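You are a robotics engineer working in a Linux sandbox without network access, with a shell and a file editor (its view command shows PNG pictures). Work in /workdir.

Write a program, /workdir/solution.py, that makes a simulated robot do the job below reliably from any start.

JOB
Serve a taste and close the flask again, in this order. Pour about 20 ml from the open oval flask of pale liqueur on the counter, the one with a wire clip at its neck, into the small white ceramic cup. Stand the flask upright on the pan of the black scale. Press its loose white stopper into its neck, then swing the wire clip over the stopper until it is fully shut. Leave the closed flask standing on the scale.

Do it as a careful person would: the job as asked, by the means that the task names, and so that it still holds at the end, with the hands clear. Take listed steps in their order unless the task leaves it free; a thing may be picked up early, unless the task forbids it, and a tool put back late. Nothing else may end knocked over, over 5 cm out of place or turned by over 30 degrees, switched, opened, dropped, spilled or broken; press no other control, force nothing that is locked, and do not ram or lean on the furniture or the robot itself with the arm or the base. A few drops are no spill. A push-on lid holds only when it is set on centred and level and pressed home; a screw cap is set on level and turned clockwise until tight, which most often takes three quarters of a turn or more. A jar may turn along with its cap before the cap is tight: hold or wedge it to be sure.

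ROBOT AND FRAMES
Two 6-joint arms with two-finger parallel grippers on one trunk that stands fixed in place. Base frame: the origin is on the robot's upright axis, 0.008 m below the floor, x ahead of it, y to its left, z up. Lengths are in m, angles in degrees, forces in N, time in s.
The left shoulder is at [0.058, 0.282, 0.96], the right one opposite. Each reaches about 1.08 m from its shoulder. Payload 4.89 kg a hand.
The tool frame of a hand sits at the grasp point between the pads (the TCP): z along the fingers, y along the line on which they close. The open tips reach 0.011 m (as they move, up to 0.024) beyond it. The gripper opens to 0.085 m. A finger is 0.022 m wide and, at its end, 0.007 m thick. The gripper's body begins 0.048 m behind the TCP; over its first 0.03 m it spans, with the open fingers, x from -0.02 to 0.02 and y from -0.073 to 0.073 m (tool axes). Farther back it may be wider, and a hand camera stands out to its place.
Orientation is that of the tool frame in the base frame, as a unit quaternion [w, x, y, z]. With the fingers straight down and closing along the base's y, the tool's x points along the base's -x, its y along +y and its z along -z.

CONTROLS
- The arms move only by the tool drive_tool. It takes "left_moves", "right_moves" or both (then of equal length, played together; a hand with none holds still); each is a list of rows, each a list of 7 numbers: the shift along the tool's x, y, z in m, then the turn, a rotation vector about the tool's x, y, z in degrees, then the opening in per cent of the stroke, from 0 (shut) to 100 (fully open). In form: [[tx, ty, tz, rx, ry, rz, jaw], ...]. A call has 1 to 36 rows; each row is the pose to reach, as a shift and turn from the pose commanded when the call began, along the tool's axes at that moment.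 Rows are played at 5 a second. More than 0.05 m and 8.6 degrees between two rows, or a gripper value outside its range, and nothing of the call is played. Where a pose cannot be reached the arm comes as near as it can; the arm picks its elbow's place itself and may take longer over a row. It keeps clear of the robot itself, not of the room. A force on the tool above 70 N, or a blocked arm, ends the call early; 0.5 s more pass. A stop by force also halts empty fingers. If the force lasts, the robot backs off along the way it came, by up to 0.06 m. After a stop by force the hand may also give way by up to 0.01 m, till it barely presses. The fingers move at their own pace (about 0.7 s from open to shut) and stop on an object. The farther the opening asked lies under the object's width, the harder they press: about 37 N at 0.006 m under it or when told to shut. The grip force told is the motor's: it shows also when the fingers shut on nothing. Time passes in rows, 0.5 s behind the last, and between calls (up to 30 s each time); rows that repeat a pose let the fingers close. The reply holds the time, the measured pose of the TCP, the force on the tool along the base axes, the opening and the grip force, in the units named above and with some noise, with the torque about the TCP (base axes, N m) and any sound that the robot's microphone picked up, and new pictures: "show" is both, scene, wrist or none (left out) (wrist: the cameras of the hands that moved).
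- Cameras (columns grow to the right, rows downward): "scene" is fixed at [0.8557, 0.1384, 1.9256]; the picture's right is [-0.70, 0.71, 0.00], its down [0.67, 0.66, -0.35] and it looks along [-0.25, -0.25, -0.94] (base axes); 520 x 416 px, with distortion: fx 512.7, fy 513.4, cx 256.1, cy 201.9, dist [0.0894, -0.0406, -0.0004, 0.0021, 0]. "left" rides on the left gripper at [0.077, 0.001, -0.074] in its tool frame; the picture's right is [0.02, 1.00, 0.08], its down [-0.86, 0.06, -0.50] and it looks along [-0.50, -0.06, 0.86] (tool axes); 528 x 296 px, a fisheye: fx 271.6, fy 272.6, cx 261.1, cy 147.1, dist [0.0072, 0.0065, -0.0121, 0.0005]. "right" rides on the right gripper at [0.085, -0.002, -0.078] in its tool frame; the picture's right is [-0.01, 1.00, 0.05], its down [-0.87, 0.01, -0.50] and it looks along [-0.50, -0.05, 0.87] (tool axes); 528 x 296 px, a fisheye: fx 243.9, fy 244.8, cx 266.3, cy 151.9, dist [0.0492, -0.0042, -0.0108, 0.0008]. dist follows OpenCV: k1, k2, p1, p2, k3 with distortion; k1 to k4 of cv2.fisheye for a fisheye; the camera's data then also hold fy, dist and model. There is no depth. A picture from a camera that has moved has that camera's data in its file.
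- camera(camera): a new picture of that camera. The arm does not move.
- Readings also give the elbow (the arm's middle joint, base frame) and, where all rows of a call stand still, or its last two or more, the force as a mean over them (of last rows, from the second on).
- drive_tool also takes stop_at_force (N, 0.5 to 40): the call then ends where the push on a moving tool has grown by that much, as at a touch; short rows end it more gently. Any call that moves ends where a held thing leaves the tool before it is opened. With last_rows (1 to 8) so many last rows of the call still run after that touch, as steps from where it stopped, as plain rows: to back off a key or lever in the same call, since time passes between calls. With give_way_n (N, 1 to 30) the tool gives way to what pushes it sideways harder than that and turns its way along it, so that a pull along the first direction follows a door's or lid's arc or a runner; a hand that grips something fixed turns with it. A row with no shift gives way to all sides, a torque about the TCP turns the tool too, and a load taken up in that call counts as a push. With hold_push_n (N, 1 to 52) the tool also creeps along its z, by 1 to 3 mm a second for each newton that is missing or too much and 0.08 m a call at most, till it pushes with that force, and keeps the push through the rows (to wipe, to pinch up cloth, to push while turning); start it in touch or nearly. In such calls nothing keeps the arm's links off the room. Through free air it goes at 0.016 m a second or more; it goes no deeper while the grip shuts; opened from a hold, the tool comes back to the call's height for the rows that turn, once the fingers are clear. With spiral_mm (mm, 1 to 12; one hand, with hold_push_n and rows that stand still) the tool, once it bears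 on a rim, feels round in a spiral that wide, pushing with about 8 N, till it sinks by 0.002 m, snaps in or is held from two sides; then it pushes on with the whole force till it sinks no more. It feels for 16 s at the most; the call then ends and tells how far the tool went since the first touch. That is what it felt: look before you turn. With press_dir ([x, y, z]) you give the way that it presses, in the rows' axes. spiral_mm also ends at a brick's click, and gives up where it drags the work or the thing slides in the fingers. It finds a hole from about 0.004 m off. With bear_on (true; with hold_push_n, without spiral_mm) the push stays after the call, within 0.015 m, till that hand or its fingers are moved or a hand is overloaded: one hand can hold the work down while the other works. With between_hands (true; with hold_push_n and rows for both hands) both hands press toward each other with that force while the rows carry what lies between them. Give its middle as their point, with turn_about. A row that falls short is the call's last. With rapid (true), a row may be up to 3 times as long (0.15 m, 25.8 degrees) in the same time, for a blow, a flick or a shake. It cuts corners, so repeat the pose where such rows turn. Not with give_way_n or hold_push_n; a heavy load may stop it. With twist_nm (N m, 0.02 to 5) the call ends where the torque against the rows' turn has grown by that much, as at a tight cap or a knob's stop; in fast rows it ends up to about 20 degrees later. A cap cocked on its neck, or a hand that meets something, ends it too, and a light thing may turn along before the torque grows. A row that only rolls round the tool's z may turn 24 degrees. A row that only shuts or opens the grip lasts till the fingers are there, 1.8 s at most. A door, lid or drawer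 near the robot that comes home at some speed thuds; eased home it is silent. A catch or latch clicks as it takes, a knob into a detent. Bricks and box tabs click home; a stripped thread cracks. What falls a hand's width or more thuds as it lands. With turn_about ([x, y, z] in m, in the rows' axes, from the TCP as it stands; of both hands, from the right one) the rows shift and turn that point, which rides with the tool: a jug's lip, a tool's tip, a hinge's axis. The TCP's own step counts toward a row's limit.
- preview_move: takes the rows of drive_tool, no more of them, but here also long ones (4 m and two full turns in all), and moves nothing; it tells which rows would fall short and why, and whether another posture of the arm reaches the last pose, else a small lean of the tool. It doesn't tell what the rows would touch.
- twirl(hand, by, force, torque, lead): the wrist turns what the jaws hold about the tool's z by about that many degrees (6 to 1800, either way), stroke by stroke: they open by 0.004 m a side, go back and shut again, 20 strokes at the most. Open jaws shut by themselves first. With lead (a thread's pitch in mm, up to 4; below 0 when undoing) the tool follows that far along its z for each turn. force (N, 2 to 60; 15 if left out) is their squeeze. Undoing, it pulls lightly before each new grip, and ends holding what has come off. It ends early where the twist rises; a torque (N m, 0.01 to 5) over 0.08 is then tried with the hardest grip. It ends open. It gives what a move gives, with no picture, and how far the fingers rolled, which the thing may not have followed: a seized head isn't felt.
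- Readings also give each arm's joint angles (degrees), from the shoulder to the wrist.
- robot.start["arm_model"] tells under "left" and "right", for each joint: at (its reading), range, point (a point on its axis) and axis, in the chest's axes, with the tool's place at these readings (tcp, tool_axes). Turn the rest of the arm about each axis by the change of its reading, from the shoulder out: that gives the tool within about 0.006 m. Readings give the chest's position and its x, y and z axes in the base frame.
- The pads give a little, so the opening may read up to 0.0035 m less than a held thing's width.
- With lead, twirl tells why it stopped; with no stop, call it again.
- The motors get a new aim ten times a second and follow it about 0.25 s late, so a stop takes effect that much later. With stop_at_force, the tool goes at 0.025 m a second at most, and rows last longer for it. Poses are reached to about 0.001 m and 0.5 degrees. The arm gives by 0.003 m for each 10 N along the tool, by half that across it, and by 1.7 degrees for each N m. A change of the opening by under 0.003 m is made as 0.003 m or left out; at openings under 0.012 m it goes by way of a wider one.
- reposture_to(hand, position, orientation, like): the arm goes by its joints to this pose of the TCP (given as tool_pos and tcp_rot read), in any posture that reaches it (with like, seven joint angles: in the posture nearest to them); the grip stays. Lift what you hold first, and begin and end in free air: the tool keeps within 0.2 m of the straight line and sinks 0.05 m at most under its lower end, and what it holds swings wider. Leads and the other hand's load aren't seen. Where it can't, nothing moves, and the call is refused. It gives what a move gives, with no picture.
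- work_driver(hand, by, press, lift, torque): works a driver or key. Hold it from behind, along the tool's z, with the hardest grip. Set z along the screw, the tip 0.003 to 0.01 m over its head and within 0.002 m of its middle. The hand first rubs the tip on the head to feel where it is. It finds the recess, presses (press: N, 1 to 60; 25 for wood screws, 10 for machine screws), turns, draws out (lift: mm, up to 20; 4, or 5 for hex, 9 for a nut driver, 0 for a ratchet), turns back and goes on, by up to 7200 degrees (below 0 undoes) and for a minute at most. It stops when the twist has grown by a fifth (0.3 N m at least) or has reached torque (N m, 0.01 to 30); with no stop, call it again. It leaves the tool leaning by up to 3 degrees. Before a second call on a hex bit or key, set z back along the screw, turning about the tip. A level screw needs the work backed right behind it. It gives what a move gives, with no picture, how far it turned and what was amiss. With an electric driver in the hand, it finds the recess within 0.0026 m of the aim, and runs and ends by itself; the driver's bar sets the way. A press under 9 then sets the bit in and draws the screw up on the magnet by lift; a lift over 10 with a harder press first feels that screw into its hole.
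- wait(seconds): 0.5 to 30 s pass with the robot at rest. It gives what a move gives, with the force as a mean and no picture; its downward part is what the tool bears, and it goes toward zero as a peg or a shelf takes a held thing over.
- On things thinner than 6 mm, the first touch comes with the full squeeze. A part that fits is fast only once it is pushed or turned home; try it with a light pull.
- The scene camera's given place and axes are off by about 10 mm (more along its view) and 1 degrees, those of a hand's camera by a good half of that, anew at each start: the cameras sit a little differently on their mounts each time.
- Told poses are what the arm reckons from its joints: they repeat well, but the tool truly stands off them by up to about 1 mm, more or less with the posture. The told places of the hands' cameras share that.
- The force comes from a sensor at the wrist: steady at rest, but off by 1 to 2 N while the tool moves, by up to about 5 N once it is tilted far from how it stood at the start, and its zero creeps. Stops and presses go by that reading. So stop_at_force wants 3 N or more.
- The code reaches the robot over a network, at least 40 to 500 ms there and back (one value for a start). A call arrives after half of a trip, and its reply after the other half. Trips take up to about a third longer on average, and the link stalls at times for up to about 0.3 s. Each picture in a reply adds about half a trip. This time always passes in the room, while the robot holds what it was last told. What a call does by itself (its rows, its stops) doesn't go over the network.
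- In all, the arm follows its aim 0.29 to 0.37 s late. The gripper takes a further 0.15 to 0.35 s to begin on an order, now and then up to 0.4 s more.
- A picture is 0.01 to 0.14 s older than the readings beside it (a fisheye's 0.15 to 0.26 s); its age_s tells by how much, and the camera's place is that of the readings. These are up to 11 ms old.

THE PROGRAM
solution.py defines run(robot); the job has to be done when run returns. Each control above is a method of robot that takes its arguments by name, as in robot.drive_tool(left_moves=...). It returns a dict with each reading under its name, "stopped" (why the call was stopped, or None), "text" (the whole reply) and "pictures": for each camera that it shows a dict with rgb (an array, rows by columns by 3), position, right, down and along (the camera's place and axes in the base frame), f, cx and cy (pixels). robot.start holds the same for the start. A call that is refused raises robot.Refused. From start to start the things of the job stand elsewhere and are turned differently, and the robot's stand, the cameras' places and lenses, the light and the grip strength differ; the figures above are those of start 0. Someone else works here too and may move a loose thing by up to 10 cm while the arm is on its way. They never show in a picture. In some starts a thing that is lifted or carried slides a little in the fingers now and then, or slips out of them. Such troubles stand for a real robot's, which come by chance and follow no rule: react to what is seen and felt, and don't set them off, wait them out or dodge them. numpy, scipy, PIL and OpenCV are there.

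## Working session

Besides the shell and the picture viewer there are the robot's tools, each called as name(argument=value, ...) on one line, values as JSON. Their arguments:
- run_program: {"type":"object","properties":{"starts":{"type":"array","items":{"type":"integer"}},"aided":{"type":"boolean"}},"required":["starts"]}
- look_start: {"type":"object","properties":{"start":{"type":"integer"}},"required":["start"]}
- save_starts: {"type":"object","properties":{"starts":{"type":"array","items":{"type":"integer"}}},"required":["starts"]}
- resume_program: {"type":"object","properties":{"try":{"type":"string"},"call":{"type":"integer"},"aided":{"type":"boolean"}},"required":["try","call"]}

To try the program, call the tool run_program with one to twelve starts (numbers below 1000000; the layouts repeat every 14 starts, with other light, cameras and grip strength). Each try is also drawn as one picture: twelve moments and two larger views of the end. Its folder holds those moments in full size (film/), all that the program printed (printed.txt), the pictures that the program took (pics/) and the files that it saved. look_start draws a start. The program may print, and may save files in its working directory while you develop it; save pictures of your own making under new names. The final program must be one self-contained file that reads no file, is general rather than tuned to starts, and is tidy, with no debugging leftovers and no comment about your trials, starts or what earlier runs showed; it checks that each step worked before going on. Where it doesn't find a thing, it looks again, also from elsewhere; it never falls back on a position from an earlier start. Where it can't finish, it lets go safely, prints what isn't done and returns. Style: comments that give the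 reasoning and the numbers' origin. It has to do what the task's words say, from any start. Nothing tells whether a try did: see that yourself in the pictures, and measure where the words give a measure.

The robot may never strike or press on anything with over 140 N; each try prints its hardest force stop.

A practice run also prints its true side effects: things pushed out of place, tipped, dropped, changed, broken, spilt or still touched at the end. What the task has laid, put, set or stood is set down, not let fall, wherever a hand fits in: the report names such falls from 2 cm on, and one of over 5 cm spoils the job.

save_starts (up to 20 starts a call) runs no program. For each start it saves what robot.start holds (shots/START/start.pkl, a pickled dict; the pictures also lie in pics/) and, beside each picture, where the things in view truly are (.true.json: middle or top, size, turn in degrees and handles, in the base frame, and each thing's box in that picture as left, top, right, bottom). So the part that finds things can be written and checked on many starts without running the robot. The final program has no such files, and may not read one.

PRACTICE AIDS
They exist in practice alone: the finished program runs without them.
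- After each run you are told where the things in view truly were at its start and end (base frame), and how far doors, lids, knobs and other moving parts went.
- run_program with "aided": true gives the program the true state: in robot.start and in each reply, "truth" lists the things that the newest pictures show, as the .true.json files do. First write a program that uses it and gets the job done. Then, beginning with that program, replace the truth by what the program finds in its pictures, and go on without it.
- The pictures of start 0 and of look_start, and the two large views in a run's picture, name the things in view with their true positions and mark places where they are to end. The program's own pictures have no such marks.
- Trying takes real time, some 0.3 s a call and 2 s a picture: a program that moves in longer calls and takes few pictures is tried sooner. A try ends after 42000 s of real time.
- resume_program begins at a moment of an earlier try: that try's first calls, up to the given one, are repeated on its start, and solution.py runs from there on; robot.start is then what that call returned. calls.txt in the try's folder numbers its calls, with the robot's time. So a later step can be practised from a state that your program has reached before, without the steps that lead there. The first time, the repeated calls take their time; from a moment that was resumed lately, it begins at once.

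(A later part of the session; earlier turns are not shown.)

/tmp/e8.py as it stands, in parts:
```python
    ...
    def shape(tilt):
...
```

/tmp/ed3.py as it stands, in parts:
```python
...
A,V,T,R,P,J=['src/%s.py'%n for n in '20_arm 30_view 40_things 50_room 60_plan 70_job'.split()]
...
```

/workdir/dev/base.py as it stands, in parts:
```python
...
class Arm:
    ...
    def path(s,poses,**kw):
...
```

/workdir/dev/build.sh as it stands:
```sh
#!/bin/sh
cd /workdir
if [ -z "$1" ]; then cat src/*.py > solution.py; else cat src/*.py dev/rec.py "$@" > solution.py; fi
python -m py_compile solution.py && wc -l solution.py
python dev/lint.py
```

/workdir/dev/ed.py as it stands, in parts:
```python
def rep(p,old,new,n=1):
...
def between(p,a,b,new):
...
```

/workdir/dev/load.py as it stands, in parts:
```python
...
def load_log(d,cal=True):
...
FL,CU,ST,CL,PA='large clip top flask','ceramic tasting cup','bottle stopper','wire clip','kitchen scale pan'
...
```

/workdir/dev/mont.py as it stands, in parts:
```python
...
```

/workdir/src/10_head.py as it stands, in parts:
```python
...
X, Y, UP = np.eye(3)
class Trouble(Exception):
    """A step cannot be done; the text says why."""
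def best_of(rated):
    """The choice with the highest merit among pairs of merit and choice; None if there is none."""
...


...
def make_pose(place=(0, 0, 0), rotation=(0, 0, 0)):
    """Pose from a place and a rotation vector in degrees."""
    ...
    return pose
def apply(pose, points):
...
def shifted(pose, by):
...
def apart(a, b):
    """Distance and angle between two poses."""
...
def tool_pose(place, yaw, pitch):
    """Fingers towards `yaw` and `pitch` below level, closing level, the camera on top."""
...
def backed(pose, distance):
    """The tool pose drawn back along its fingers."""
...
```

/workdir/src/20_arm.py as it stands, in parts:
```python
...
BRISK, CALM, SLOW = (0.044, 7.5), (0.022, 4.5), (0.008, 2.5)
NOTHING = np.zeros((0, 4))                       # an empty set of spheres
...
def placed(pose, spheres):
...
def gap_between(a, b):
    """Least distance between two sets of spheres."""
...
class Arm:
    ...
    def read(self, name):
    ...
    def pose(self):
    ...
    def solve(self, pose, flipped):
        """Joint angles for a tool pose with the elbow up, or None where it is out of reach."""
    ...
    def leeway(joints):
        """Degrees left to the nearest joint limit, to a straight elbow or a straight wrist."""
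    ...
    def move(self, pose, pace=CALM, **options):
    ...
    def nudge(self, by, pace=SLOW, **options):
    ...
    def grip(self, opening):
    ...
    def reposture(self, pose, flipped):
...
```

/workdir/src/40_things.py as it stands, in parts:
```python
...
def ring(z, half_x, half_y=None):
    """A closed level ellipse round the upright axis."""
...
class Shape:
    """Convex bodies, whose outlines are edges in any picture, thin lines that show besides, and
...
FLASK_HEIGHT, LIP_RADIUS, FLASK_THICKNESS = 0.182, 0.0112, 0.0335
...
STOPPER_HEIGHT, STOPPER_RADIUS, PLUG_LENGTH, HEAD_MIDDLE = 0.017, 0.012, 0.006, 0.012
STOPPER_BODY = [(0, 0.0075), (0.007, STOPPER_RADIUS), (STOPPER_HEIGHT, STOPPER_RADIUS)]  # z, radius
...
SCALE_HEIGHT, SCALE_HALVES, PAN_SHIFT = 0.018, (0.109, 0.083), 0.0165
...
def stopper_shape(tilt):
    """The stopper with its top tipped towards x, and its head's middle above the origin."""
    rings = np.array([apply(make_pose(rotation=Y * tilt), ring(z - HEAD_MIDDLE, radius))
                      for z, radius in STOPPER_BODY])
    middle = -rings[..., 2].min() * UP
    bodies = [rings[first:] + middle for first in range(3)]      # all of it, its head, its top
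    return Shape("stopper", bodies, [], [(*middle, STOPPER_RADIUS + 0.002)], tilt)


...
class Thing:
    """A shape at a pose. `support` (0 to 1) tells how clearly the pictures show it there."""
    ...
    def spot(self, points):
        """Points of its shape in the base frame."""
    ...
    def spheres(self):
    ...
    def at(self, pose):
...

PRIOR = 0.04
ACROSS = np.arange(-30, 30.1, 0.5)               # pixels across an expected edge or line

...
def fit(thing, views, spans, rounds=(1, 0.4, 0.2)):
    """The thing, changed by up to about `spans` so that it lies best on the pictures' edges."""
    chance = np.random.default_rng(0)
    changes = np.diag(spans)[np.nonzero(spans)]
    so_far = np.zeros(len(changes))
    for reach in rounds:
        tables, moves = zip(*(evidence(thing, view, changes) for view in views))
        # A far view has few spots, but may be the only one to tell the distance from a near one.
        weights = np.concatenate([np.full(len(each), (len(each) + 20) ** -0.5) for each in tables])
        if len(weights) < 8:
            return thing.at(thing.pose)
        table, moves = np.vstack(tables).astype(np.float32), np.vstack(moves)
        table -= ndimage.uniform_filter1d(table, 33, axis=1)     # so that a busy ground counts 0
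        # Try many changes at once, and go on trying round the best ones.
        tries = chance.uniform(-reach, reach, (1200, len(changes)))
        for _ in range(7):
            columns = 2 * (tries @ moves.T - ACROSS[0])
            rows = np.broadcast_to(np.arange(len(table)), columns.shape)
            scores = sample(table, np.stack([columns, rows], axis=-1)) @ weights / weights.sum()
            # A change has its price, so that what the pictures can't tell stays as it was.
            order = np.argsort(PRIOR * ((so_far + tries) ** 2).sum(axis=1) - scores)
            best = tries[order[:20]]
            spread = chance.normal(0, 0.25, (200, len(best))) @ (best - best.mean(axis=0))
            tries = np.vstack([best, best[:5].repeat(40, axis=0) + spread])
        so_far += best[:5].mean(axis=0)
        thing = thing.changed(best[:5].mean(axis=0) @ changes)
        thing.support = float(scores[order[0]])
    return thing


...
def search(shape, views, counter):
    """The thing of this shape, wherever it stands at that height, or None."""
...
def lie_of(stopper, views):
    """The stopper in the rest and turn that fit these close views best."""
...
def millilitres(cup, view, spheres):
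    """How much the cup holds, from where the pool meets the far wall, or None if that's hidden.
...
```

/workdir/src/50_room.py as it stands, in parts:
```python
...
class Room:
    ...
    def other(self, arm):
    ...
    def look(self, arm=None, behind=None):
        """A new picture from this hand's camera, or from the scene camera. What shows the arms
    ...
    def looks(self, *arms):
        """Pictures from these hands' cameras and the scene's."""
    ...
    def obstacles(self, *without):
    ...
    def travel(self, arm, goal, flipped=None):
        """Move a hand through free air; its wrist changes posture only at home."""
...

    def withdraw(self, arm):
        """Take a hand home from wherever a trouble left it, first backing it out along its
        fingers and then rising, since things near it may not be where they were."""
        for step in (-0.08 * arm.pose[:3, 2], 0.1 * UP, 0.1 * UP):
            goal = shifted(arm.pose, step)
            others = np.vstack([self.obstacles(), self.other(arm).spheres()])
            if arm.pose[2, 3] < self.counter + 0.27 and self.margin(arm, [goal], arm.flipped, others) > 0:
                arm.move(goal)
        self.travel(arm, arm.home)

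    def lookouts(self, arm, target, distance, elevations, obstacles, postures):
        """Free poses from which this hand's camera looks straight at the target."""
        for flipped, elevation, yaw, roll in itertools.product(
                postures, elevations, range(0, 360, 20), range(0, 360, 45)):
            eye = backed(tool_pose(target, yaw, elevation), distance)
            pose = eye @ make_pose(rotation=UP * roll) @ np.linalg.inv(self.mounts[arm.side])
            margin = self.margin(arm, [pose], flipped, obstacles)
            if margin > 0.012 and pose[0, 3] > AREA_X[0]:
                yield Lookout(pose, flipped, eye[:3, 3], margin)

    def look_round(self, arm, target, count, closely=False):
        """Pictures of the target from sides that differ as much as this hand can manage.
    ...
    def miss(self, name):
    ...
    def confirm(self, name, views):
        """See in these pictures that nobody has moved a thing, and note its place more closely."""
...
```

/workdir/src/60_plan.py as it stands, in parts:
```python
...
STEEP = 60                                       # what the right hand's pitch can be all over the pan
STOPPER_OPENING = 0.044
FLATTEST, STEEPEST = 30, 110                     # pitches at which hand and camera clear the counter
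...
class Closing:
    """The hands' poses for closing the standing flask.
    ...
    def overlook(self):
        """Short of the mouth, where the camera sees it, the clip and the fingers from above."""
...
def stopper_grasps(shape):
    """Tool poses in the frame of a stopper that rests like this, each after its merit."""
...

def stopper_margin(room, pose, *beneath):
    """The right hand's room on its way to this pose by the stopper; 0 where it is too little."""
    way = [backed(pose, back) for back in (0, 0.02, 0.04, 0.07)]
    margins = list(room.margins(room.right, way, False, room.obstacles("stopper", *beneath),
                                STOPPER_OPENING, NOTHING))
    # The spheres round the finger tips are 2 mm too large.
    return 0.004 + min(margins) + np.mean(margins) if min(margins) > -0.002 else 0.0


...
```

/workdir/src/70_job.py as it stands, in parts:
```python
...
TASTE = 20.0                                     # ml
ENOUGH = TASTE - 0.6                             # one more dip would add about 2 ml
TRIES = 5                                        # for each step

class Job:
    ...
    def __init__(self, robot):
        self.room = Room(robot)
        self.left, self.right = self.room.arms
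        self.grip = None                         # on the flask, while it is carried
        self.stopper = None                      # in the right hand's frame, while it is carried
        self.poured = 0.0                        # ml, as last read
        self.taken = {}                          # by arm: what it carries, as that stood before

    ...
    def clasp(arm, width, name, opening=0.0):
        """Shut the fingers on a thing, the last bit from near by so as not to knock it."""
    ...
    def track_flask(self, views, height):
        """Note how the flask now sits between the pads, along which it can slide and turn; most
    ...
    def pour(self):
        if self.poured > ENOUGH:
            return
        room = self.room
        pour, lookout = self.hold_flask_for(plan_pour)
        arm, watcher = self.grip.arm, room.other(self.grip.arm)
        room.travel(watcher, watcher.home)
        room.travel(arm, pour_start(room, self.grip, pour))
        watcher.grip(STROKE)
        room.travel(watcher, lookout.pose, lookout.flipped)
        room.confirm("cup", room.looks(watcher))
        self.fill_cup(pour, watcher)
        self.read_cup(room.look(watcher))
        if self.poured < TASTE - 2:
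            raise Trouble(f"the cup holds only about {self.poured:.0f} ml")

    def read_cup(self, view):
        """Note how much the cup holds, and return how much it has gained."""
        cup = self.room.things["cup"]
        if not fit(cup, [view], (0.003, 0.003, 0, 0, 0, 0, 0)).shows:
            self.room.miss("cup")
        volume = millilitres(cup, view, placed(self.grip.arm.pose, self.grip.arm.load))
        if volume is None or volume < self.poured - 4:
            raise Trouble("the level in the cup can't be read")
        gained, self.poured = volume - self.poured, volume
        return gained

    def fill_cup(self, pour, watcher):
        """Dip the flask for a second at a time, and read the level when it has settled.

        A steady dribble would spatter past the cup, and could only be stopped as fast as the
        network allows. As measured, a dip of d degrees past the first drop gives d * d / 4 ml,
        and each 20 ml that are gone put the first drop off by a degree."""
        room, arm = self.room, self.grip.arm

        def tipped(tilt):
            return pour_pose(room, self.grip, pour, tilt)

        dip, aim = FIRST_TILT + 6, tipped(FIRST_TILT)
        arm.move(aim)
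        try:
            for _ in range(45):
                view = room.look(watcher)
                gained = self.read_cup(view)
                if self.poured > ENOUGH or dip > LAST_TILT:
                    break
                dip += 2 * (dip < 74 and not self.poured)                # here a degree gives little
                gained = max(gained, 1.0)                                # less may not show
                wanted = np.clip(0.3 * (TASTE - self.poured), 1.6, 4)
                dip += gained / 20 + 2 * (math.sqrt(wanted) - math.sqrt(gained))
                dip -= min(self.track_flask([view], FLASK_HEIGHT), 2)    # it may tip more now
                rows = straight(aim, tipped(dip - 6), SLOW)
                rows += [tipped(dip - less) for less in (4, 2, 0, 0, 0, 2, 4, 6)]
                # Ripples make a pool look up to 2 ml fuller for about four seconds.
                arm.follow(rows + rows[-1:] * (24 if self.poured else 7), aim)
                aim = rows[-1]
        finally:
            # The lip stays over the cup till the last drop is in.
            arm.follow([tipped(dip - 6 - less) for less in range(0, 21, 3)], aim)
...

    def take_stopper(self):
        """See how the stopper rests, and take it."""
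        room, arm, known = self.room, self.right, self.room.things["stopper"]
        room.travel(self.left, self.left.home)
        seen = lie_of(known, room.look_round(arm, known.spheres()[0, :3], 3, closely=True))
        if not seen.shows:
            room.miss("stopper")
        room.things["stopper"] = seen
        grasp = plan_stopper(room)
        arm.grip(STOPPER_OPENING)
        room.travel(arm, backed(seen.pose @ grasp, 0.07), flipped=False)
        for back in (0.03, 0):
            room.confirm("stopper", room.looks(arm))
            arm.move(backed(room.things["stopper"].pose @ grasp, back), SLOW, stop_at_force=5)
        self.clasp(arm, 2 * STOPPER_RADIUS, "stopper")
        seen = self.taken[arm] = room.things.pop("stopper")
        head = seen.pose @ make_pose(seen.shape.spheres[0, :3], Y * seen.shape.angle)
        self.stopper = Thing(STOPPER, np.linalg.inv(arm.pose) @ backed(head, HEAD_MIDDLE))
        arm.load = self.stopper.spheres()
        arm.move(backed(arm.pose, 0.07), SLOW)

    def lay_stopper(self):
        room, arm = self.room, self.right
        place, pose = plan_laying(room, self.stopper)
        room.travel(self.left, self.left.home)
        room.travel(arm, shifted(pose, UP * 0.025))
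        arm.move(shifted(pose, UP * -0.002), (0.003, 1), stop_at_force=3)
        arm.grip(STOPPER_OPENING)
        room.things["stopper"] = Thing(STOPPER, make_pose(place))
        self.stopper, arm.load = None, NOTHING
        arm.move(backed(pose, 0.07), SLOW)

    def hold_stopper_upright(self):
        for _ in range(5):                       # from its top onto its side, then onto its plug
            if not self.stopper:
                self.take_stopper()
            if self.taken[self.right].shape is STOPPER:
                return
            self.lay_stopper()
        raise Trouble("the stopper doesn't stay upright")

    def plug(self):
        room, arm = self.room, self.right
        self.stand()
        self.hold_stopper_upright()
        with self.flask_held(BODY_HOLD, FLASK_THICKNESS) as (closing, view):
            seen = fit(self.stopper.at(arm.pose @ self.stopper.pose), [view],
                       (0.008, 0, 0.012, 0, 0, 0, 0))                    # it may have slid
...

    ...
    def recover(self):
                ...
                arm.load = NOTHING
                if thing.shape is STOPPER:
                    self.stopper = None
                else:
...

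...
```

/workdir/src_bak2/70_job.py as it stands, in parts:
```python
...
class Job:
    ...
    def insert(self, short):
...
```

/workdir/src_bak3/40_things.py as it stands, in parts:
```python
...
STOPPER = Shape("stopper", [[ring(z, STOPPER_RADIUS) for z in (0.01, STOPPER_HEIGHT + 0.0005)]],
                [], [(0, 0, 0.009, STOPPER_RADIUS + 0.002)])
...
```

```bash
cd /workdir && export OMP_NUM_THREADS=1 && cat > /tmp/c1.py <<'EOF'
import sys; sys.path.insert(0,'dev')
import load
from load import *
exec(open('dev/rec.py').read())
for d in sys.argv[1:]:
    F=pickle.load(open(d+'/fits.pkl','rb'))
    print(d,' '.join('%.1f/%.2f'%(apart(t[1],r[1])[0]*1000,sup) for who,ks,t,spans,r,sup in F if who=='read_cup')[:230])
EOF
python /tmp/c1.py runs/028* runs/029* runs/030*
cat > /tmp/c2.py <<'EOF'
import sys; sys.path.insert(0,'dev')
import load
from load import *
exec(open('dev/rec.py').read())
def sh(tilt,firsts):
    rings = np.array([apply(make_pose(rotation=Y * tilt), ring(z - HEAD_MIDDLE, radius)) for z, radius in STOPPER_BODY])
    middle = -rings[..., 2].min() * UP
    return Shape("stopper", [rings[first:] + middle for first in firsts], [], [(*middle, STOPPER_RADIUS + 0.002)], tilt)
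R={}
for d in sys.argv[1:]:
    views,cams,h,truth,log=load_log(d); V={v.k:v for v in views}
    for K in((0,1,2),(0,0,2)):
        S=sh(0,K); t=search(S,views[:11],h); tr=views[10].truth[ST]
        R.setdefault(('search',K),[]).append((np.linalg.norm(t.pose[:2,3]-tr['centre'][:2])*1000,t.support) if t else (99,0))
        for who,ks,t,spans,r,sup in pickle.load(open(d+'/fits.pkl','rb')):
            if who not in('confirm','plug') or t[0]['name']!='stopper' or t[0].get('angle'): continue
            vs=[V[k] for k in ks]; tr=vs[-1].truth[ST]; F=fit(Thing(S,*t[1:]),vs,spans)
            R.setdefault((who,K),[]).append((np.linalg.norm((F.spot(UP*0.0085)-tr['centre'])[:2])*1000,F.support))
for k,v in sorted(R.items()): v=np.array(v); print(k,len(v),'err mean %.1f max %.1f sup min %.2f mean %.2f'%(v[:,0].mean(),v[:,0].max(),v[:,1].min(),v[:,1].mean()))
EOF
python /tmp/c2.py runs/028* runs/029* runs/030*
```

```text
runs/028_start26 0.0/0.59 0.0/0.58 0.0/0.58 0.0/0.56 0.0/0.54 0.0/0.50 0.0/0.48 0.0/0.50 0.0/0.49 0.0/0.49 0.0/0.49 0.0/0.48 0.0/0.48 0.0/0.50 0.0/0.48 0.0/0.48 0.0/0.47 0.0/0.59
runs/028_start29 0.0/0.58 0.0/0.57 0.0/0.56 0.0/0.51 0.1/0.49 0.0/0.47 0.0/0.47 0.6/0.49 0.7/0.50 0.7/0.48 0.6/0.46 0.7/0.47 0.4/0.45 0.6/0.44 0.0/0.45 0.0/0.56
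runs/028_start31 0.0/0.58 0.0/0.57 0.0/0.58 0.0/0.53 0.0/0.53 0.0/0.55 0.0/0.53 0.0/0.50 0.0/0.53 0.0/0.49 0.0/0.49 0.0/0.46 0.0/0.44 0.0/0.45 0.0/0.47 0.0/0.46 0.0/0.46 0.0/0.47 0.0/0.56
runs/028_start36 0.0/0.61 0.4/0.51 0.0/0.53 0.8/0.49 0.8/0.50 0.8/0.47 0.7/0.49 0.8/0.51 0.7/0.47 1.0/0.49 0.7/0.49 0.9/0.50 0.7/0.49 0.8/0.47 0.7/0.49 0.8/0.50 0.7/0.46 0.7/0.58
runs/029_start40 
runs/029_start41 
runs/029_start43 
runs/029_start44 
runs/030_start43 0.0/0.59 0.0/0.57 0.0/0.53 0.0/0.52 0.0/0.48 0.0/0.51 0.0/0.48 0.0/0.48 0.0/0.48 0.0/0.50 0.0/0.50 0.8/0.52 0.0/0.46 0.0/0.52 0.0/0.50 0.0/0.51 0.0/0.51 0.0/0.50 0.0/0.50 0.0/0.50 0.0/0.49 0.0/0.57
runs/030_start44 0.2/0.60 0.2/0.60 0.0/0.54 0.6/0.51 3.2/0.51 2.4/0.15 2.0/0.11 0.1/0.59 0.0/0.61 0.4/0.59 0.6/0.61
runs/030_start46 
runs/030_start47 0.0/0.53 0.0/0.53 0.0/0.53 0.0/0.53 0.0/0.52 0.0/0.51 0.0/0.44 0.0/0.46 0.2/0.46 0.0/0.47 0.0/0.47 0.0/0.46 0.0/0.47 0.0/0.45 0.0/0.45 0.1/0.45 0.0/0.46 0.0/0.52
runs/030_start48 
('confirm', (0, 0, 2)) 16 err mean 0.9 max 1.7 sup min 0.55 mean 0.59
('confirm', (0, 1, 2)) 16 err mean 0.9 max 1.7 sup min 0.55 mean 0.59
('plug', (0, 0, 2)) 5 err mean 0.8 max 1.4 sup min 0.36 mean 0.47
('plug', (0, 1, 2)) 5 err mean 0.8 max 1.4 sup min 0.36 mean 0.47
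('search', (0, 0, 2)) 13 err mean 1.1 max 1.7 sup min 0.53 mean 0.56
('search', (0, 1, 2)) 13 err mean 1.1 max 1.8 sup min 0.53 mean 0.56
```

```bash
cd /workdir && export OMP_NUM_THREADS=1 && rm -rf src_bak4 && cp -r src src_bak4 && cat > /tmp/ed1.py <<'EOF'
import sys; sys.path.insert(0,'dev')
from ed import *
T='src/40_things.py'; R='src/50_room.py'; P='src/60_plan.py'; J='src/70_job.py'; A='src/20_arm.py'
rep(T,'''    bodies = [rings[first:] + middle for first in range(3)]      # all of it, its head, its top
''','''    bodies = [rings + middle] * 2 + [rings[2:] + middle]         # the edge of its top shows less
''')
rep(T,'PRIOR = 0.04\n','')
rep(T,'''            # A change has its price, so that what the pictures can't tell stays as it was.
            order = np.argsort(PRIOR * (''','''            # A change has its price, a tenth of a good fit's support for a whole span, so that
            # what the pictures can't tell stays as it was.
            order = np.argsort(0.04 * (''')
between(R,'    def withdraw(self, arm):','    def lookouts(','''    def withdraw(self, arm):
        """Take a hand home from wherever a trouble left it, first backing it out along its
        fingers and then rising, since things near it may not be where they were."""
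        others = np.vstack([self.obstacles(), self.other(arm).spheres()])
        for step in (-0.08 * arm.pose[:3, 2], 0.1 * UP, 0.1 * UP):
            now, then = (gap_between(placed(make_pose(step * share), arm.spheres()), others)
                         for share in (0, 1))
            if arm.pose[2, 3] < self.counter + 0.27 and then > min(now, 0):
                arm.nudge(step, CALM)
        if arm.leeway(arm.solve(arm.pose, arm.flipped)) <= 0:    # no planned way begins at a limit
            arm.reposture(arm.home, arm.flipped)
        self.travel(arm, arm.home)

''')
between(P,'def stopper_margin(',None,'''def stopper_margin(room, arm, pose, *beneath):
    """A hand's room on its way to this pose by the stopper; 0 where it is too little."""
    way = [backed(pose, back) for back in (0, 0.02, 0.04, 0.07)]
    margins = list(room.margins(arm, way, False, room.obstacles("stopper", *beneath),
                                STOPPER_OPENING, NOTHING))
    # The spheres round the finger tips are 2 mm too large.
    return 0.004 + min(margins) + np.mean(margins) if min(margins) > -0.002 else 0.0


def plan_stopper(room):
    """The hand that is to take the stopper, the stopper with its x turned that hand's way if it
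    looks alike from all sides, and the tool pose in its frame.

    The left hand only fetches it from where the right one has no room."""
    stopper = room.things["stopper"]
    beneath = ["scale"] if stopper.pose[2, 3] > room.counter + SCALE_HEIGHT / 2 else []
    later = room.right.solve(Closing(room, room.things["flask"]).overlook(), False)
    yaws = [0] if stopper.shape.angle % 180 else range(0, 360, 10)
    for arm in (room.right, room.left):
        choices = []
        for (merit, grasp), yaw in itertools.product(stopper_grasps(stopper.shape), yaws):
            pose = stopper.pose @ make_pose(rotation=UP * yaw)
            margin = stopper_margin(room, arm, pose @ grasp, *beneath)
            if margin:                           # better with little roll on the way to the flask
                roll = 0 if later is None else abs(arm.solve(pose @ grasp, False) - later)[5]
                choices.append((merit + margin - roll / 8e3, (arm, stopper.at(pose), grasp)))
        if choices:
            return best_of(choices)
    raise Trouble("neither hand has room at the stopper")


def plan_laying(room, arm, stopper):
    """A place near by where the right hand has room to take the stopper again, and the tool pose
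    that sets it down there as upright as can be. From within 30 degrees of a rest it falls into
    that by itself."""
    def tool_at(place, yaw, pitch):
        return tool_pose(place + UP * HEAD_MIDDLE, yaw, pitch) @ make_pose(-stopper.spheres()[0, :3])

    def room_at(hand, *where):
        return stopper_margin(room, hand, shifted(tool_at(*where), UP * 0.01))

    pitch = best_of((tool_pose(UP, 0, pitch)[2, :3] @ stopper.pose[:3, 2], pitch)
                    for pitch in range(FLATTEST, STEEPEST + 1))
    yaws, choices = range(0, 360, 30), []
    for place in room.ground:
        margin, yaw = max((room_at(arm, place, yaw, pitch), yaw) for yaw in yaws)
        if margin:
            again = np.mean([room_at(room.right, place, yaw, STEEP) for yaw in yaws])
            beside = min(gap_between(np.array([[*place, STOPPER_RADIUS]]), room.obstacles()), 0.07)
            merit = margin + 3 * again + beside - math.dist(place, arm.pose[:3, 3]) / 10
            choices.append((merit, (place, tool_at(place, yaw, pitch))))
    if not choices:
        raise Trouble("there is no room to set the stopper down")
    return best_of(choices)
''')
rep(J,'''        self.stopper = None                      # in the right hand's frame, while it is carried
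''','''        self.stopper = None                      # in the tool frame, while it is carried
        self.bearer = self.right                 # the hand that carries it
''')
rep(J,'TRIES = 5 ','TRIES = 8 ')
between(J,'    def take_stopper(self):','    def plug(self):','''    def take_stopper(self):
        """See how the stopper rests, and take it."""
        room, known = self.room, self.room.things["stopper"]
        room.travel(self.left, self.left.home)
        views = room.look_round(self.right, known.spheres()[0, :3], 3, closely=True)
        if len(views) < 4:
            views += room.look_round(self.left, known.spheres()[0, :3], 3, closely=True)
        seen = lie_of(known, views)
        if not seen.shows:
            room.miss("stopper")
        room.things["stopper"] = seen
        arm, room.things["stopper"], grasp = plan_stopper(room)
        arm.grip(STOPPER_OPENING)
        room.travel(arm, backed(room.things["stopper"].pose @ grasp, 0.07), flipped=False)
        for back in (0.03, 0):
            room.confirm("stopper", room.looks(arm))
            arm.move(backed(room.things["stopper"].pose @ grasp, back), SLOW, stop_at_force=5)
        self.clasp(arm, 2 * STOPPER_RADIUS, "stopper")
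        seen = self.taken[arm] = room.things.pop("stopper")
        head = seen.pose @ make_pose(seen.shape.spheres[0, :3], Y * seen.shape.angle)
        self.stopper = Thing(STOPPER, np.linalg.inv(arm.pose) @ backed(head, HEAD_MIDDLE))
        self.bearer, arm.load = arm, self.stopper.spheres()
        arm.move(backed(arm.pose, 0.07), SLOW)

    def lay_stopper(self):
        room, arm = self.room, self.bearer
        place, pose = plan_laying(room, arm, self.stopper)
        room.travel(room.other(arm), room.other(arm).home)
        room.travel(arm, shifted(pose, UP * 0.025))
        arm.move(shifted(pose, UP * -0.002), (0.003, 1), stop_at_force=3)
        arm.grip(STOPPER_OPENING)
        room.things["stopper"] = Thing(STOPPER, make_pose(place))
        self.stopper, arm.load = None, NOTHING
        arm.move(backed(pose, 0.07), SLOW)

    def hold_stopper_upright(self):
        for _ in range(6):                       # from its top onto its side, then onto its plug
            if not self.stopper:
                self.take_stopper()
            if self.bearer is self.right and self.taken[self.right].shape is STOPPER:
                return
            self.lay_stopper()
        raise Trouble("the stopper doesn't stay upright")

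''')
rep(J,'''                if thing.shape is STOPPER:
''','''                if thing.shape.name == "stopper":
''')
between(J,'''        room.confirm("cup", room.looks(watcher))''','    def fill_cup(','''        room.confirm("cup", room.looks(watcher))
        self.poured = 0.0                        # after a trouble, the cup is read afresh
        self.read_cup(room.look(watcher))
        self.fill_cup(pour, watcher)
        self.read_cup(room.look(watcher))
        if self.poured < TASTE - 2:
            raise Trouble(f"the cup holds only about {self.poured:.0f} ml")

    def read_cup(self, view):
        """Note how much the cup holds, and return how much it has gained."""
        cup = self.room.things["cup"]
        seen = fit(cup, [view], (0.004, 0.004, 0, 0, 0, 0, 0))
        # A cup that stands still seems to shift by up to 1 mm; each true mm would cost 2.5 ml.
        if not seen.shows or apart(cup.pose, seen.pose)[0] > 0.0015:
            self.room.miss("cup")
        volume = millilitres(cup, view, placed(self.grip.arm.pose, self.grip.arm.load))
        if volume is None or volume < self.poured - 4:
            raise Trouble("the level in the cup can't be read")
        gained, self.poured = volume - self.poured, volume
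        return gained

''')
rep(J,'''                view = room.look(watcher)
                gained = self.read_cup(view)
''','''                views = room.looks(watcher, arm)
                gained = self.read_cup(views[0])
''')
rep(J,'self.track_flask([view], FLASK_HEIGHT), 2)    #','self.track_flask(views, FLASK_HEIGHT), 2)     #')
EOF
python /tmp/ed1.py && dev/build.sh dev/x_full.py; cat dev/t_fake.py
```

```text
1893 solution.py
12 long lines
"""Kinematic dry run of the whole job. usage: t_fake.py first last [jitter]"""
import sys; sys.path.insert(0,'dev')
import load; from load import *
import traceback
def rooms():
    if not os.path.exists('/tmp/rooms.pkl'):
        from t_plan import make_room
        R={}
        for n in range(14):
            r=make_room(n)
            R[n]=dict(start={k:v for k,v in r.left.readings.items() if k not in('pictures','truth')},counter=r.counter,things={k:(t.pose,t.size) for k,t in r.things.items()},pan=r.pan_on_scale,clutter=r.clutter,mounts=r.mounts)
        pickle.dump(R,open('/tmp/rooms.pkl','wb'))
    return pickle.load(open('/tmp/rooms.pkl','rb'))
class Fake:
    class Refused(Exception): pass
    def __init__(s,start): s.start=dict(start); s.rows=0; s.calls=0; s.jump=0
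    def put(s,arm,pose,flipped):
        j=arm.solve(pose,flipped)
        if j is None or (j<JOINT_LOW).any() or (j>JOINT_HIGH).any():
            print('   !! unreachable',arm.side,j,[f.name for f in traceback.extract_stack()][-8:-3]); return
        s.jump=max(s.jump,np.abs(j-arm.joints).max())
        arm.readings.update({arm.side+'_tool_pos':pose[:3,3],arm.side+'_tcp_rot':np.roll(Rotation.from_matrix(pose[:3,:3]).as_quat(),1),arm.side+'_joint angles':np.insert(j,2,0)})
    def drive_tool(s,**k):
        s.calls+=1; out=dict(stopped=None,heard='snap click')
        for arm in s.room.arms:
            rows=k.get(arm.side+'_moves')
            if not rows: continue
            assert len(rows)<=36
            p0=last=arm.pose; s.rows+=len(rows)
            for r in rows:
                p=p0@make_pose(r[:3],r[3:6]); d,a=apart(last,p); last=p
                assert d<0.05 and a<8.6,(d,a)
                s.put(arm,p,arm.flipped)
            arm.readings[arm.side+'_finger_gap']=max(rows[-1][6]/100*STROKE,s.width)
        if k.get('stop_at_force')==4: out['stopped']='touch'
        return out
    def reposture_to(s,hand,position,orientation,like):
        p=make_pose(position); p[:3,:3]=Rotation.from_quat(np.roll(orientation,-1)).as_matrix(); j=s.jump; s.put(getattr(s.room,hand),p,like[5]<0); s.jump=j; s.rows+=25; return dict(stopped=None)
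    def wait(s,seconds): return {'left_mean force':[0,0,0],'right_mean force':[0,0,0]}
load.fit=lambda t,*a,**k: Thing(t.shape,t.pose,t.size,1.0)
Room.look=lambda s,arm=None: SimpleNamespace(place=(arm.pose@s.mounts[arm.side])[:3,3] if arm else np.array([.86,.14,1.93]))
Job.track_flask=lambda s,*a:0
def one(n,jit):
    R=rooms()[n%14]; rb=Fake(R['start']); rb.width=0; job=Job(rb); room=rb.room=job.room; rng=np.random.default_rng(n)
    room.counter,room.pan_on_scale,room.clutter,room.mounts=R['counter'],R['pan'],R['clutter'],R['mounts']
    room.things={k:Thing(SIGNS[k].shape,*v) for k,v in R['things'].items()}; room.ground=[t.pose[:3,3] for t in room.things.values()]; what=''
    if jit:
        name=['flask','cup','stopper','flask'][n//14%4]
        while 1:
            d=heading(rng.uniform(0,360))*rng.uniform(0.04,0.1); t=room.things[name]; t2=t.at(shifted(t.pose,d)@make_pose(rotation=UP*rng.uniform(-jit,jit)))
            if gap_between(t2.spheres(),np.vstack([room.obstacles(name),room.clutter]))>0.015: break
        room.things[name]=t2; what='%s %s'%(name,np.round(d[:2],2))
    for a in room.arms: rb.put(a,a.home,False)
    rb.jump=0; vol=[-4]; ang=[85,5,0,0,0]; notes=[]
    def rc(v): vol[0]=min(20,vol[0]+4); return vol[0]
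    job.read_cup=rc
    def ca(): job.face_flask(BODY_HOLD); a=ang.pop(0); room.things['flask'].shape=flask_shape(True,a); return a
    job.clip_angle=ca
    def clasp(arm,width,name,opening=0): arm.grip(width); arm.opening=width; notes.append(arm.side[0]+name[0]+('n' if name=='flask' and width<.03 else ''))
    job.clasp=clasp; t0=time.time(); res='ok'
    try:
        for st in(job.pour,job.stand,job.plug,job.shut_clip,job.finish): st()
    except Trouble as e: res='FAIL %s %s'%(e,[f.name for f in traceback.extract_tb(e.__traceback__)][1:])
    print(n,what,res,' '.join(notes[:-5]),'rows',rb.rows,'jump %.0f'%rb.jump,'t %.0f'%(time.time()-t0),flush=True)
    return job
if __name__=='__main__':
    for n in range(int(sys.argv[1]),int(sys.argv[2])): one(n,float(sys.argv[3]) if len(sys.argv)>3 else 0)
```

run_program(starts=[44,49,50,51,52,53,54,55,56,57,59,60], aided=true)

```text
start 44: the program ran to its end; ended at 494 s after 259 calls; force stops 0; side effects: none; picture: runs/031_start44/film.png
truly, at the start (base frame, m): large clip top flask middle [0.811, -0.103, 0.949], turned -110.0 degrees; ceramic tasting cup middle [0.676, 0.021, 0.888], turned -44.0 degrees; kitchen scale pan top [0.796, -0.368, 0.876], turned -99.0 degrees; wire clip middle [0.786, -0.095, 1.017], turned to 85.0 degrees (shut 0.0, open 85.0)
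truly, at the end (base frame, m): large clip top flask middle [0.764, -0.336, 0.967], turned 142.0 degrees; ceramic tasting cup middle [0.676, 0.021, 0.888], turned -44.0 degrees; kitchen scale pan top [0.796, -0.368, 0.876], turned -99.0 degrees; wire clip middle [0.764, -0.336, 1.058], turned to 0.0 degrees (shut 0.0, open 85.0); bottle stopper middle [0.764, -0.336, 1.061], turned -50.0 degrees; kitchen scale tare button middle [0.684, -0.405, 0.877], slid to -0.0 (shut 0.0, open 0.002); kitchen scale middle [0.778, -0.365, 0.867], turned -99.0 degrees
truly, parts that move: wire clip turns from 0 (shut) to 85 (open) degrees: 85 at the start, -0 to 85 on the way, 0 at the end; kitchen scale tare button slides from 0 (shut) to 2 (open) mm: -0 at the start, -0 to -0 on the way, -0 at the end; top base unit drawer slides from 0 (shut) to 475 (open) mm: 0 at the start, 0 to 0 on the way, 0 at the end
Done: the cup holds about 20 ml, and the closed flask is on the scale.

start 49: the program ran to its end; ended at 526 s after 287 calls; force stops 0; side effects: none; picture: runs/031_start49/film.png
truly, at the start (base frame, m): large clip top flask middle [0.67, 0.141, 0.947], turned -82.0 degrees; ceramic tasting cup middle [0.683, 0.26, 0.885], turned 57.0 degrees; kitchen scale pan top [0.874, -0.194, 0.874], turned -74.0 degrees; wire clip middle [0.644, 0.138, 1.014], turned to 85.0 degrees (shut 0.0, open 85.0)
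truly, at the end (base frame, m): large clip top flask middle [0.873, -0.194, 0.965], turned 144.0 degrees; ceramic tasting cup middle [0.683, 0.26, 0.885], turned 57.0 degrees; kitchen scale pan top [0.874, -0.194, 0.874], turned -74.0 degrees; wire clip middle [0.873, -0.194, 1.055], turned to 0.0 degrees (shut 0.0, open 85.0); bottle stopper middle [0.873, -0.194, 1.058], turned -130.0 degrees
truly, parts that move: wire clip turns from 0 (shut) to 85 (open) degrees: 85 at the start, 0 to 85 on the way, 0 at the end; top base unit drawer slides from 0 (shut) to 475 (open) mm: 0 at the start, 0 to 0 on the way, 0 at the end; kitchen scale tare button slides from 0 (shut) to 2 (open) mm: -0 at the start, -0 to -0 on the way, -0 at the end; second base unit drawer slides from 0 (shut) to 475 (open) mm: 0 at the start, 0 to 0 on the way, 0 at the end; second top base unit drawer slides from 0 (shut) to 475 (open) mm: 0 at the start, 0 to 0 on the way, 0 at the end; second second base unit drawer slides from 0 (shut) to 475 (open) mm: 0 at the start, 0 to 0 on the way, 0 at the end
Done: the cup holds about 19 ml, and the closed flask is on the scale.

start 50: the program ran to its end; ended at 915 s after 413 calls; force stops 0; side effects: none; picture: runs/031_start50/film.png
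truly, at the start (base frame, m): large clip top flask middle [0.741, 0.13, 0.949], turned 17.0 degrees; ceramic tasting cup middle [0.763, 0.278, 0.887], turned -180.0 degrees; kitchen scale pan top [0.891, -0.091, 0.876], turned -80.0 degrees; wire clip middle [0.748, 0.105, 1.016], turned to 85.0 degrees (shut 0.0, open 85.0)
truly, at the end (base frame, m): large clip top flask middle [0.871, -0.083, 0.967], turned -33.0 degrees; ceramic tasting cup middle [0.763, 0.278, 0.887], turned -180.0 degrees; kitchen scale pan top [0.891, -0.091, 0.876], turned -80.0 degrees; wire clip middle [0.871, -0.083, 1.058], turned to 0.0 degrees (shut 0.0, open 85.0)
truly, parts that move: wire clip turns from 0 (shut) to 85 (open) degrees: 85 at the start, -0 to 85 on the way, 0 at the end; top base unit drawer slides from 0 (shut) to 475 (open) mm: 0 at the start, 0 to 0 on the way, 0 at the end; kitchen scale tare button slides from 0 (shut) to 2 (open) mm: -0 at the start, -0 to -0 on the way, -0 at the end; second top base unit drawer slides from 0 (shut) to 475 (open) mm: 0 at the start, 0 to 0 on the way, 0 at the end; second base unit drawer slides from 0 (shut) to 475 (open) mm: 0 at the start, 0 to 0 on the way, 0 at the end
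Trouble: the cup holds only about 17 ml.
Done: the cup holds about 19 ml, and the closed flask is on the scale.

start 51: the program ran to its end; ended at 786 s after 344 calls; force stops 0; side effects: none; picture: runs/031_start51/film.png
truly, at the start (base frame, m): large clip top flask middle [0.775, -0.03, 0.951], turned -138.0 degrees; ceramic tasting cup middle [0.765, 0.093, 0.889], turned 79.0 degrees; kitchen scale pan top [0.852, -0.265, 0.878], turned -80.0 degrees; wire clip middle [0.758, -0.011, 1.018], turned to 85.0 degrees (shut 0.0, open 85.0)
truly, at the end (base frame, m): large clip top flask middle [0.845, -0.259, 0.969], turned 144.0 degrees; ceramic tasting cup middle [0.765, 0.093, 0.889], turned 79.0 degrees; kitchen scale pan top [0.852, -0.265, 0.878], turned -80.0 degrees; wire clip middle [0.845, -0.259, 1.06], turned to 0.0 degrees (shut 0.0, open 85.0); bottle stopper middle [0.845, -0.259, 1.062], turned -56.0 degrees; kitchen scale tare button middle [0.759, -0.337, 0.879], slid to -0.0 (shut 0.0, open 0.002)
truly, parts that move: wire clip turns from 0 (shut) to 85 (open) degrees: 85 at the start, -0 to 85 on the way, 0 at the end; top base unit drawer slides from 0 (shut) to 475 (open) mm: 0 at the start, 0 to 0 on the way, 0 at the end; kitchen scale tare button slides from 0 (shut) to 2 (open) mm: -0 at the start, -0 to -0 on the way, -0 at the end; second base unit drawer slides from 0 (shut) to 475 (open) mm: 0 at the start, 0 to 0 on the way, 0 at the end
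Trouble: the stopper didn't snap in.
Trouble: the clip didn't come all the way up.
Done: the cup holds about 21 ml, and the closed flask is on the scale.

start 52: the program ran to its end; ended at 693 s after 274 calls; force stops 0; side effects: none; picture: runs/031_start52/film.png
truly, at the start (base frame, m): large clip top flask middle [0.764, 0.217, 0.931], turned 85.0 degrees; ceramic tasting cup middle [0.837, 0.368, 0.869], turned 115.0 degrees; kitchen scale pan top [0.899, -0.142, 0.858], turned -74.0 degrees; wire clip middle [0.789, 0.215, 0.998], turned to 85.0 degrees (shut 0.0, open 85.0)
truly, at the end (base frame, m): large clip top flask middle [0.865, -0.12, 0.949], turned 145.0 degrees; ceramic tasting cup middle [0.837, 0.368, 0.869], turned 115.0 degrees; kitchen scale pan top [0.899, -0.142, 0.858], turned -74.0 degrees; wire clip middle [0.865, -0.12, 1.04], turned to 0.0 degrees (shut 0.0, open 85.0)
truly, parts that move: wire clip turns from 0 (shut) to 85 (open) degrees: 85 at the start, 0 to 85 on the way, 0 at the end; kitchen scale tare button slides from 0 (shut) to 2 (open) mm: -0 at the start, -0 to -0 on the way, -0 at the end; top base unit drawer slides from 0 (shut) to 475 (open) mm: 0 at the start, 0 to 0 on the way, 0 at the end; second base unit drawer slides from 0 (shut) to 475 (open) mm: 0 at the start, 0 to 0 on the way, 0 at the end; second top base unit drawer slides from 0 (shut) to 475 (open) mm: 0 at the start, 0 to 0 on the way, 0 at the end
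Done: the cup holds about 21 ml, and the closed flask is on the scale.

start 53: the program ran to its end; ended at 502 s after 255 calls; force stops 0; side effects: none; picture: runs/031_start53/film.png
truly, at the start (base frame, m): large clip top flask middle [0.804, 0.036, 0.949], turned -66.0 degrees; ceramic tasting cup middle [0.693, 0.247, 0.887], turned 76.0 degrees; kitchen scale pan top [0.836, -0.115, 0.876], turned -67.0 degrees; wire clip middle [0.781, 0.026, 1.016], turned to 85.0 degrees (shut 0.0, open 85.0)
truly, at the end (base frame, m): large clip top flask middle [0.834, -0.114, 0.967], turned -38.0 degrees; ceramic tasting cup middle [0.693, 0.247, 0.887], turned 76.0 degrees; kitchen scale pan top [0.836, -0.115, 0.876], turned -67.0 degrees; wire clip middle [0.834, -0.114, 1.058], turned to 0.0 degrees (shut 0.0, open 85.0); bottle stopper middle [0.834, -0.114, 1.061], turned -140.0 degrees; kitchen scale tare button middle [0.763, -0.207, 0.877], slid to -0.0 (shut 0.0, open 0.002)
truly, parts that move: wire clip turns from 0 (shut) to 85 (open) degrees: 85 at the start, -0 to 85 on the way, 0 at the end; top base unit drawer slides from 0 (shut) to 475 (open) mm: 0 at the start, 0 to 0 on the way, 0 at the end; kitchen scale tare button slides from 0 (shut) to 2 (open) mm: -0 at the start, -0 to -0 on the way, -0 at the end; second top base unit drawer slides from 0 (shut) to 475 (open) mm: 0 at the start, 0 to 0 on the way, 0 at the end
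Done: the cup holds about 19 ml, and the closed flask is on the scale.

start 54: the program ran to its end; ended at 716 s after 300 calls; force stops 0; side effects: none; picture: runs/031_start54/film.png
truly, at the start (base frame, m): large clip top flask middle [0.596, -0.073, 0.938], turned -73.0 degrees; ceramic tasting cup middle [0.58, 0.057, 0.876], turned 160.0 degrees; kitchen scale pan top [0.777, -0.293, 0.865], turned -94.0 degrees; wire clip middle [0.571, -0.081, 1.005], turned to 85.0 degrees (shut 0.0, open 85.0); kitchen scale tare button middle [0.669, -0.34, 0.866], slid to -0.0 (shut 0.0, open 0.002)
truly, at the end (base frame, m): large clip top flask middle [0.754, -0.272, 0.956], turned -45.0 degrees; ceramic tasting cup middle [0.58, 0.057, 0.876], turned 160.0 degrees; kitchen scale pan top [0.777, -0.293, 0.865], turned -94.0 degrees; wire clip middle [0.754, -0.272, 1.047], turned to 0.0 degrees (shut 0.0, open 85.0); bottle stopper middle [0.754, -0.272, 1.05], turned -51.0 degrees; kitchen scale tare button middle [0.669, -0.34, 0.866], slid to -0.0 (shut 0.0, open 0.002); kitchen scale middle [0.759, -0.291, 0.856], turned -94.0 degrees
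truly, parts that move: wire clip turns from 0 (shut) to 85 (open) degrees: 85 at the start, -0 to 85 on the way, 0 at the end; kitchen scale tare button slides from 0 (shut) to 2 (open) mm: -0 at the start, -0 to -0 on the way, -0 at the end; top base unit drawer slides from 0 (shut) to 475 (open) mm: 0 at the start, 0 to 0 on the way, 0 at the end; second base unit drawer slides from 0 (shut) to 475 (open) mm: 0 at the start, 0 to 0 on the way, 0 at the end; second top base unit drawer slides from 0 (shut) to 475 (open) mm: 0 at the start, 0 to 0 on the way, 0 at the end
Done: the cup holds about 19 ml, and the closed flask is on the scale.

start 55: the program ran to its end; ended at 507 s after 265 calls; force stops 0; side effects: none; picture: runs/031_start55/film.png
truly, at the start (base frame, m): large clip top flask middle [0.755, 0.12, 0.948], turned -26.0 degrees; ceramic tasting cup middle [0.806, 0.212, 0.887], turned -100.0 degrees; kitchen scale pan top [0.914, -0.108, 0.875], turned -68.0 degrees; wire clip middle [0.743, 0.097, 1.016], turned to 85.0 degrees (shut 0.0, open 85.0)
truly, at the end (base frame, m): large clip top flask middle [0.91, -0.112, 0.966], turned -37.0 degrees; ceramic tasting cup middle [0.806, 0.212, 0.887], turned -100.0 degrees; kitchen scale pan top [0.914, -0.108, 0.875], turned -68.0 degrees; wire clip middle [0.91, -0.112, 1.057], turned to 0.0 degrees (shut 0.0, open 85.0)
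truly, parts that move: wire clip turns from 0 (shut) to 85 (open) degrees: 85 at the start, -0 to 85 on the way, 0 at the end; top base unit drawer slides from 0 (shut) to 475 (open) mm: 0 at the start, 0 to 0 on the way, 0 at the end; kitchen scale tare button slides from 0 (shut) to 2 (open) mm: -0 at the start, -0 to -0 on the way, -0 at the end; second top base unit drawer slides from 0 (shut) to 475 (open) mm: 0 at the start, 0 to 0 on the way, 0 at the end; second base unit drawer slides from 0 (shut) to 475 (open) mm: 0 at the start, 0 to 0 on the way, 0 at the end
Done: the cup holds about 20 ml, and the closed flask is on the scale.

start 56: the program ran to its end; ended at 589 s after 262 calls; force stops 0; side effects: none; picture: runs/031_start56/film.png
truly, at the start (base frame, m): large clip top flask middle [0.786, 0.139, 0.949], turned 13.0 degrees; ceramic tasting cup middle [0.643, 0.173, 0.887], turned -179.0 degrees; kitchen scale pan top [0.863, -0.131, 0.876], turned -88.0 degrees; wire clip middle [0.792, 0.114, 1.016], turned to 85.0 degrees (shut 0.0, open 85.0)
truly, at the end (base frame, m): large clip top flask middle [0.862, -0.135, 0.967], turned -36.0 degrees; ceramic tasting cup middle [0.643, 0.173, 0.887], turned -179.0 degrees; kitchen scale pan top [0.863, -0.131, 0.876], turned -88.0 degrees; wire clip middle [0.862, -0.135, 1.058], turned to 0.0 degrees (shut 0.0, open 85.0); bottle stopper middle [0.862, -0.135, 1.061], turned -118.0 degrees; kitchen scale tare button middle [0.761, -0.19, 0.877], slid to -0.0 (shut 0.0, open 0.002)
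truly, parts that move: wire clip turns from 0 (shut) to 85 (open) degrees: 85 at the start, -0 to 85 on the way, 0 at the end; top base unit drawer slides from 0 (shut) to 475 (open) mm: 0 at the start, 0 to 0 on the way, 0 at the end; kitchen scale tare button slides from 0 (shut) to 2 (open) mm: -0 at the start, -0 to -0 on the way, -0 at the end; second top base unit drawer slides from 0 (shut) to 475 (open) mm: 0 at the start, 0 to 0 on the way, 0 at the end; second base unit drawer slides from 0 (shut) to 475 (open) mm: 0 at the start, 0 to 0 on the way, 0 at the end
Done: the cup holds about 20 ml, and the closed flask is on the scale.

start 57: the program ran to its end; ended at 532 s after 249 calls; force stops 0; side effects: none; picture: runs/031_start57/film.png
truly, at the start (base frame, m): large clip top flask middle [0.665, 0.025, 0.942], turned -28.0 degrees; ceramic tasting cup middle [0.849, 0.042, 0.88], turned 112.0 degrees; kitchen scale pan top [0.885, -0.254, 0.869], turned -73.0 degrees; wire clip middle [0.653, 0.002, 1.009], turned to 85.0 degrees (shut 0.0, open 85.0)
truly, at the end (base frame, m): large clip top flask middle [0.852, -0.229, 0.96], turned -38.0 degrees; ceramic tasting cup middle [0.849, 0.042, 0.88], turned 112.0 degrees; kitchen scale pan top [0.885, -0.254, 0.869], turned -73.0 degrees; wire clip middle [0.852, -0.229, 1.05], turned to 0.0 degrees (shut 0.0, open 85.0); bottle stopper middle [0.852, -0.229, 1.053], turned -140.0 degrees
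truly, parts that move: wire clip turns from 0 (shut) to 85 (open) degrees: 85 at the start, -0 to 85 on the way, 0 at the end; top base unit drawer slides from 0 (shut) to 475 (open) mm: 0 at the start, 0 to 0 on the way, 0 at the end; kitchen scale tare button slides from 0 (shut) to 2 (open) mm: -0 at the start, -0 to -0 on the way, -0 at the end; second base unit drawer slides from 0 (shut) to 475 (open) mm: 0 at the start, 0 to 0 on the way, 0 at the end
Done: the cup holds about 20 ml, and the closed flask is on the scale.

start 59: the program ran to its end; ended at 497 s after 255 calls; force stops 0; side effects: none; picture: runs/031_start59/film.png
truly, at the start (base frame, m): large clip top flask middle [0.867, -0.015, 0.948], turned -28.0 degrees; ceramic tasting cup middle [0.877, 0.185, 0.886], turned -133.0 degrees; kitchen scale pan top [0.868, -0.3, 0.875], turned -84.0 degrees; wire clip middle [0.855, -0.038, 1.015], turned to 85.0 degrees (shut 0.0, open 85.0); kitchen scale tare button middle [0.77, -0.366, 0.876], slid to -0.0 (shut 0.0, open 0.002)
truly, at the end (base frame, m): large clip top flask middle [0.833, -0.285, 0.966], turned -43.0 degrees; ceramic tasting cup middle [0.877, 0.185, 0.886], turned -133.0 degrees; kitchen scale pan top [0.868, -0.3, 0.875], turned -84.0 degrees; wire clip middle [0.833, -0.285, 1.057], turned to 0.0 degrees (shut 0.0, open 85.0); bottle stopper middle [0.833, -0.285, 1.059], turned -131.0 degrees; kitchen scale tare button middle [0.77, -0.366, 0.876], slid to -0.0 (shut 0.0, open 0.002)
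truly, parts that move: wire clip turns from 0 (shut) to 85 (open) degrees: 85 at the start, -0 to 85 on the way, 0 at the end; kitchen scale tare button slides from 0 (shut) to 2 (open) mm: -0 at the start, -0 to -0 on the way, -0 at the end; top base unit drawer slides from 0 (shut) to 475 (open) mm: 0 at the start, 0 to 0 on the way, 0 at the end; second base unit drawer slides from 0 (shut) to 475 (open) mm: 0 at the start, 0 to 0 on the way, 0 at the end; second top base unit drawer slides from 0 (shut) to 475 (open) mm: 0 at the start, 0 to 0 on the way, 0 at the end; second second base unit drawer slides from 0 (shut) to 475 (open) mm: 0 at the start, 0 to 0 on the way, 0 at the end
Done: the cup holds about 20 ml, and the closed flask is on the scale.

start 60: the program ran to its end; ended at 774 s after 329 calls; force stops 0; side effects: none; picture: runs/031_start60/film.png
truly, at the start (base frame, m): large clip top flask middle [0.856, -0.079, 0.941], turned 95.0 degrees; ceramic tasting cup middle [0.735, 0.159, 0.879], turned -97.0 degrees; kitchen scale pan top [0.825, -0.227, 0.868], turned -105.0 degrees; wire clip middle [0.882, -0.077, 1.008], turned to 85.0 degrees (shut 0.0, open 85.0); bottle stopper middle [0.745, -0.026, 0.859], turned -67.0 degrees
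truly, at the end (base frame, m): large clip top flask middle [0.825, -0.226, 0.959], turned 142.0 degrees; ceramic tasting cup middle [0.735, 0.159, 0.879], turned -97.0 degrees; kitchen scale pan top [0.825, -0.227, 0.868], turned -105.0 degrees; wire clip middle [0.825, -0.226, 1.05], turned to 0.0 degrees (shut 0.0, open 85.0); bottle stopper middle [0.825, -0.226, 1.053], turned -86.0 degrees; kitchen scale tare button middle [0.71, -0.252, 0.869], slid to -0.0 (shut 0.0, open 0.002)
truly, parts that move: wire clip turns from 0 (shut) to 85 (open) degrees: 85 at the start, -0 to 85 on the way, 0 at the end; kitchen scale tare button slides from 0 (shut) to 2 (open) mm: -0 at the start, -0 to -0 on the way, -0 at the end; top base unit drawer slides from 0 (shut) to 475 (open) mm: 0 at the start, 0 to 0 on the way, 0 at the end; second base unit drawer slides from 0 (shut) to 475 (open) mm: 0 at the start, 0 to 0 on the way, 0 at the end
Done: the cup holds about 20 ml, and the closed flask is on the scale.
```

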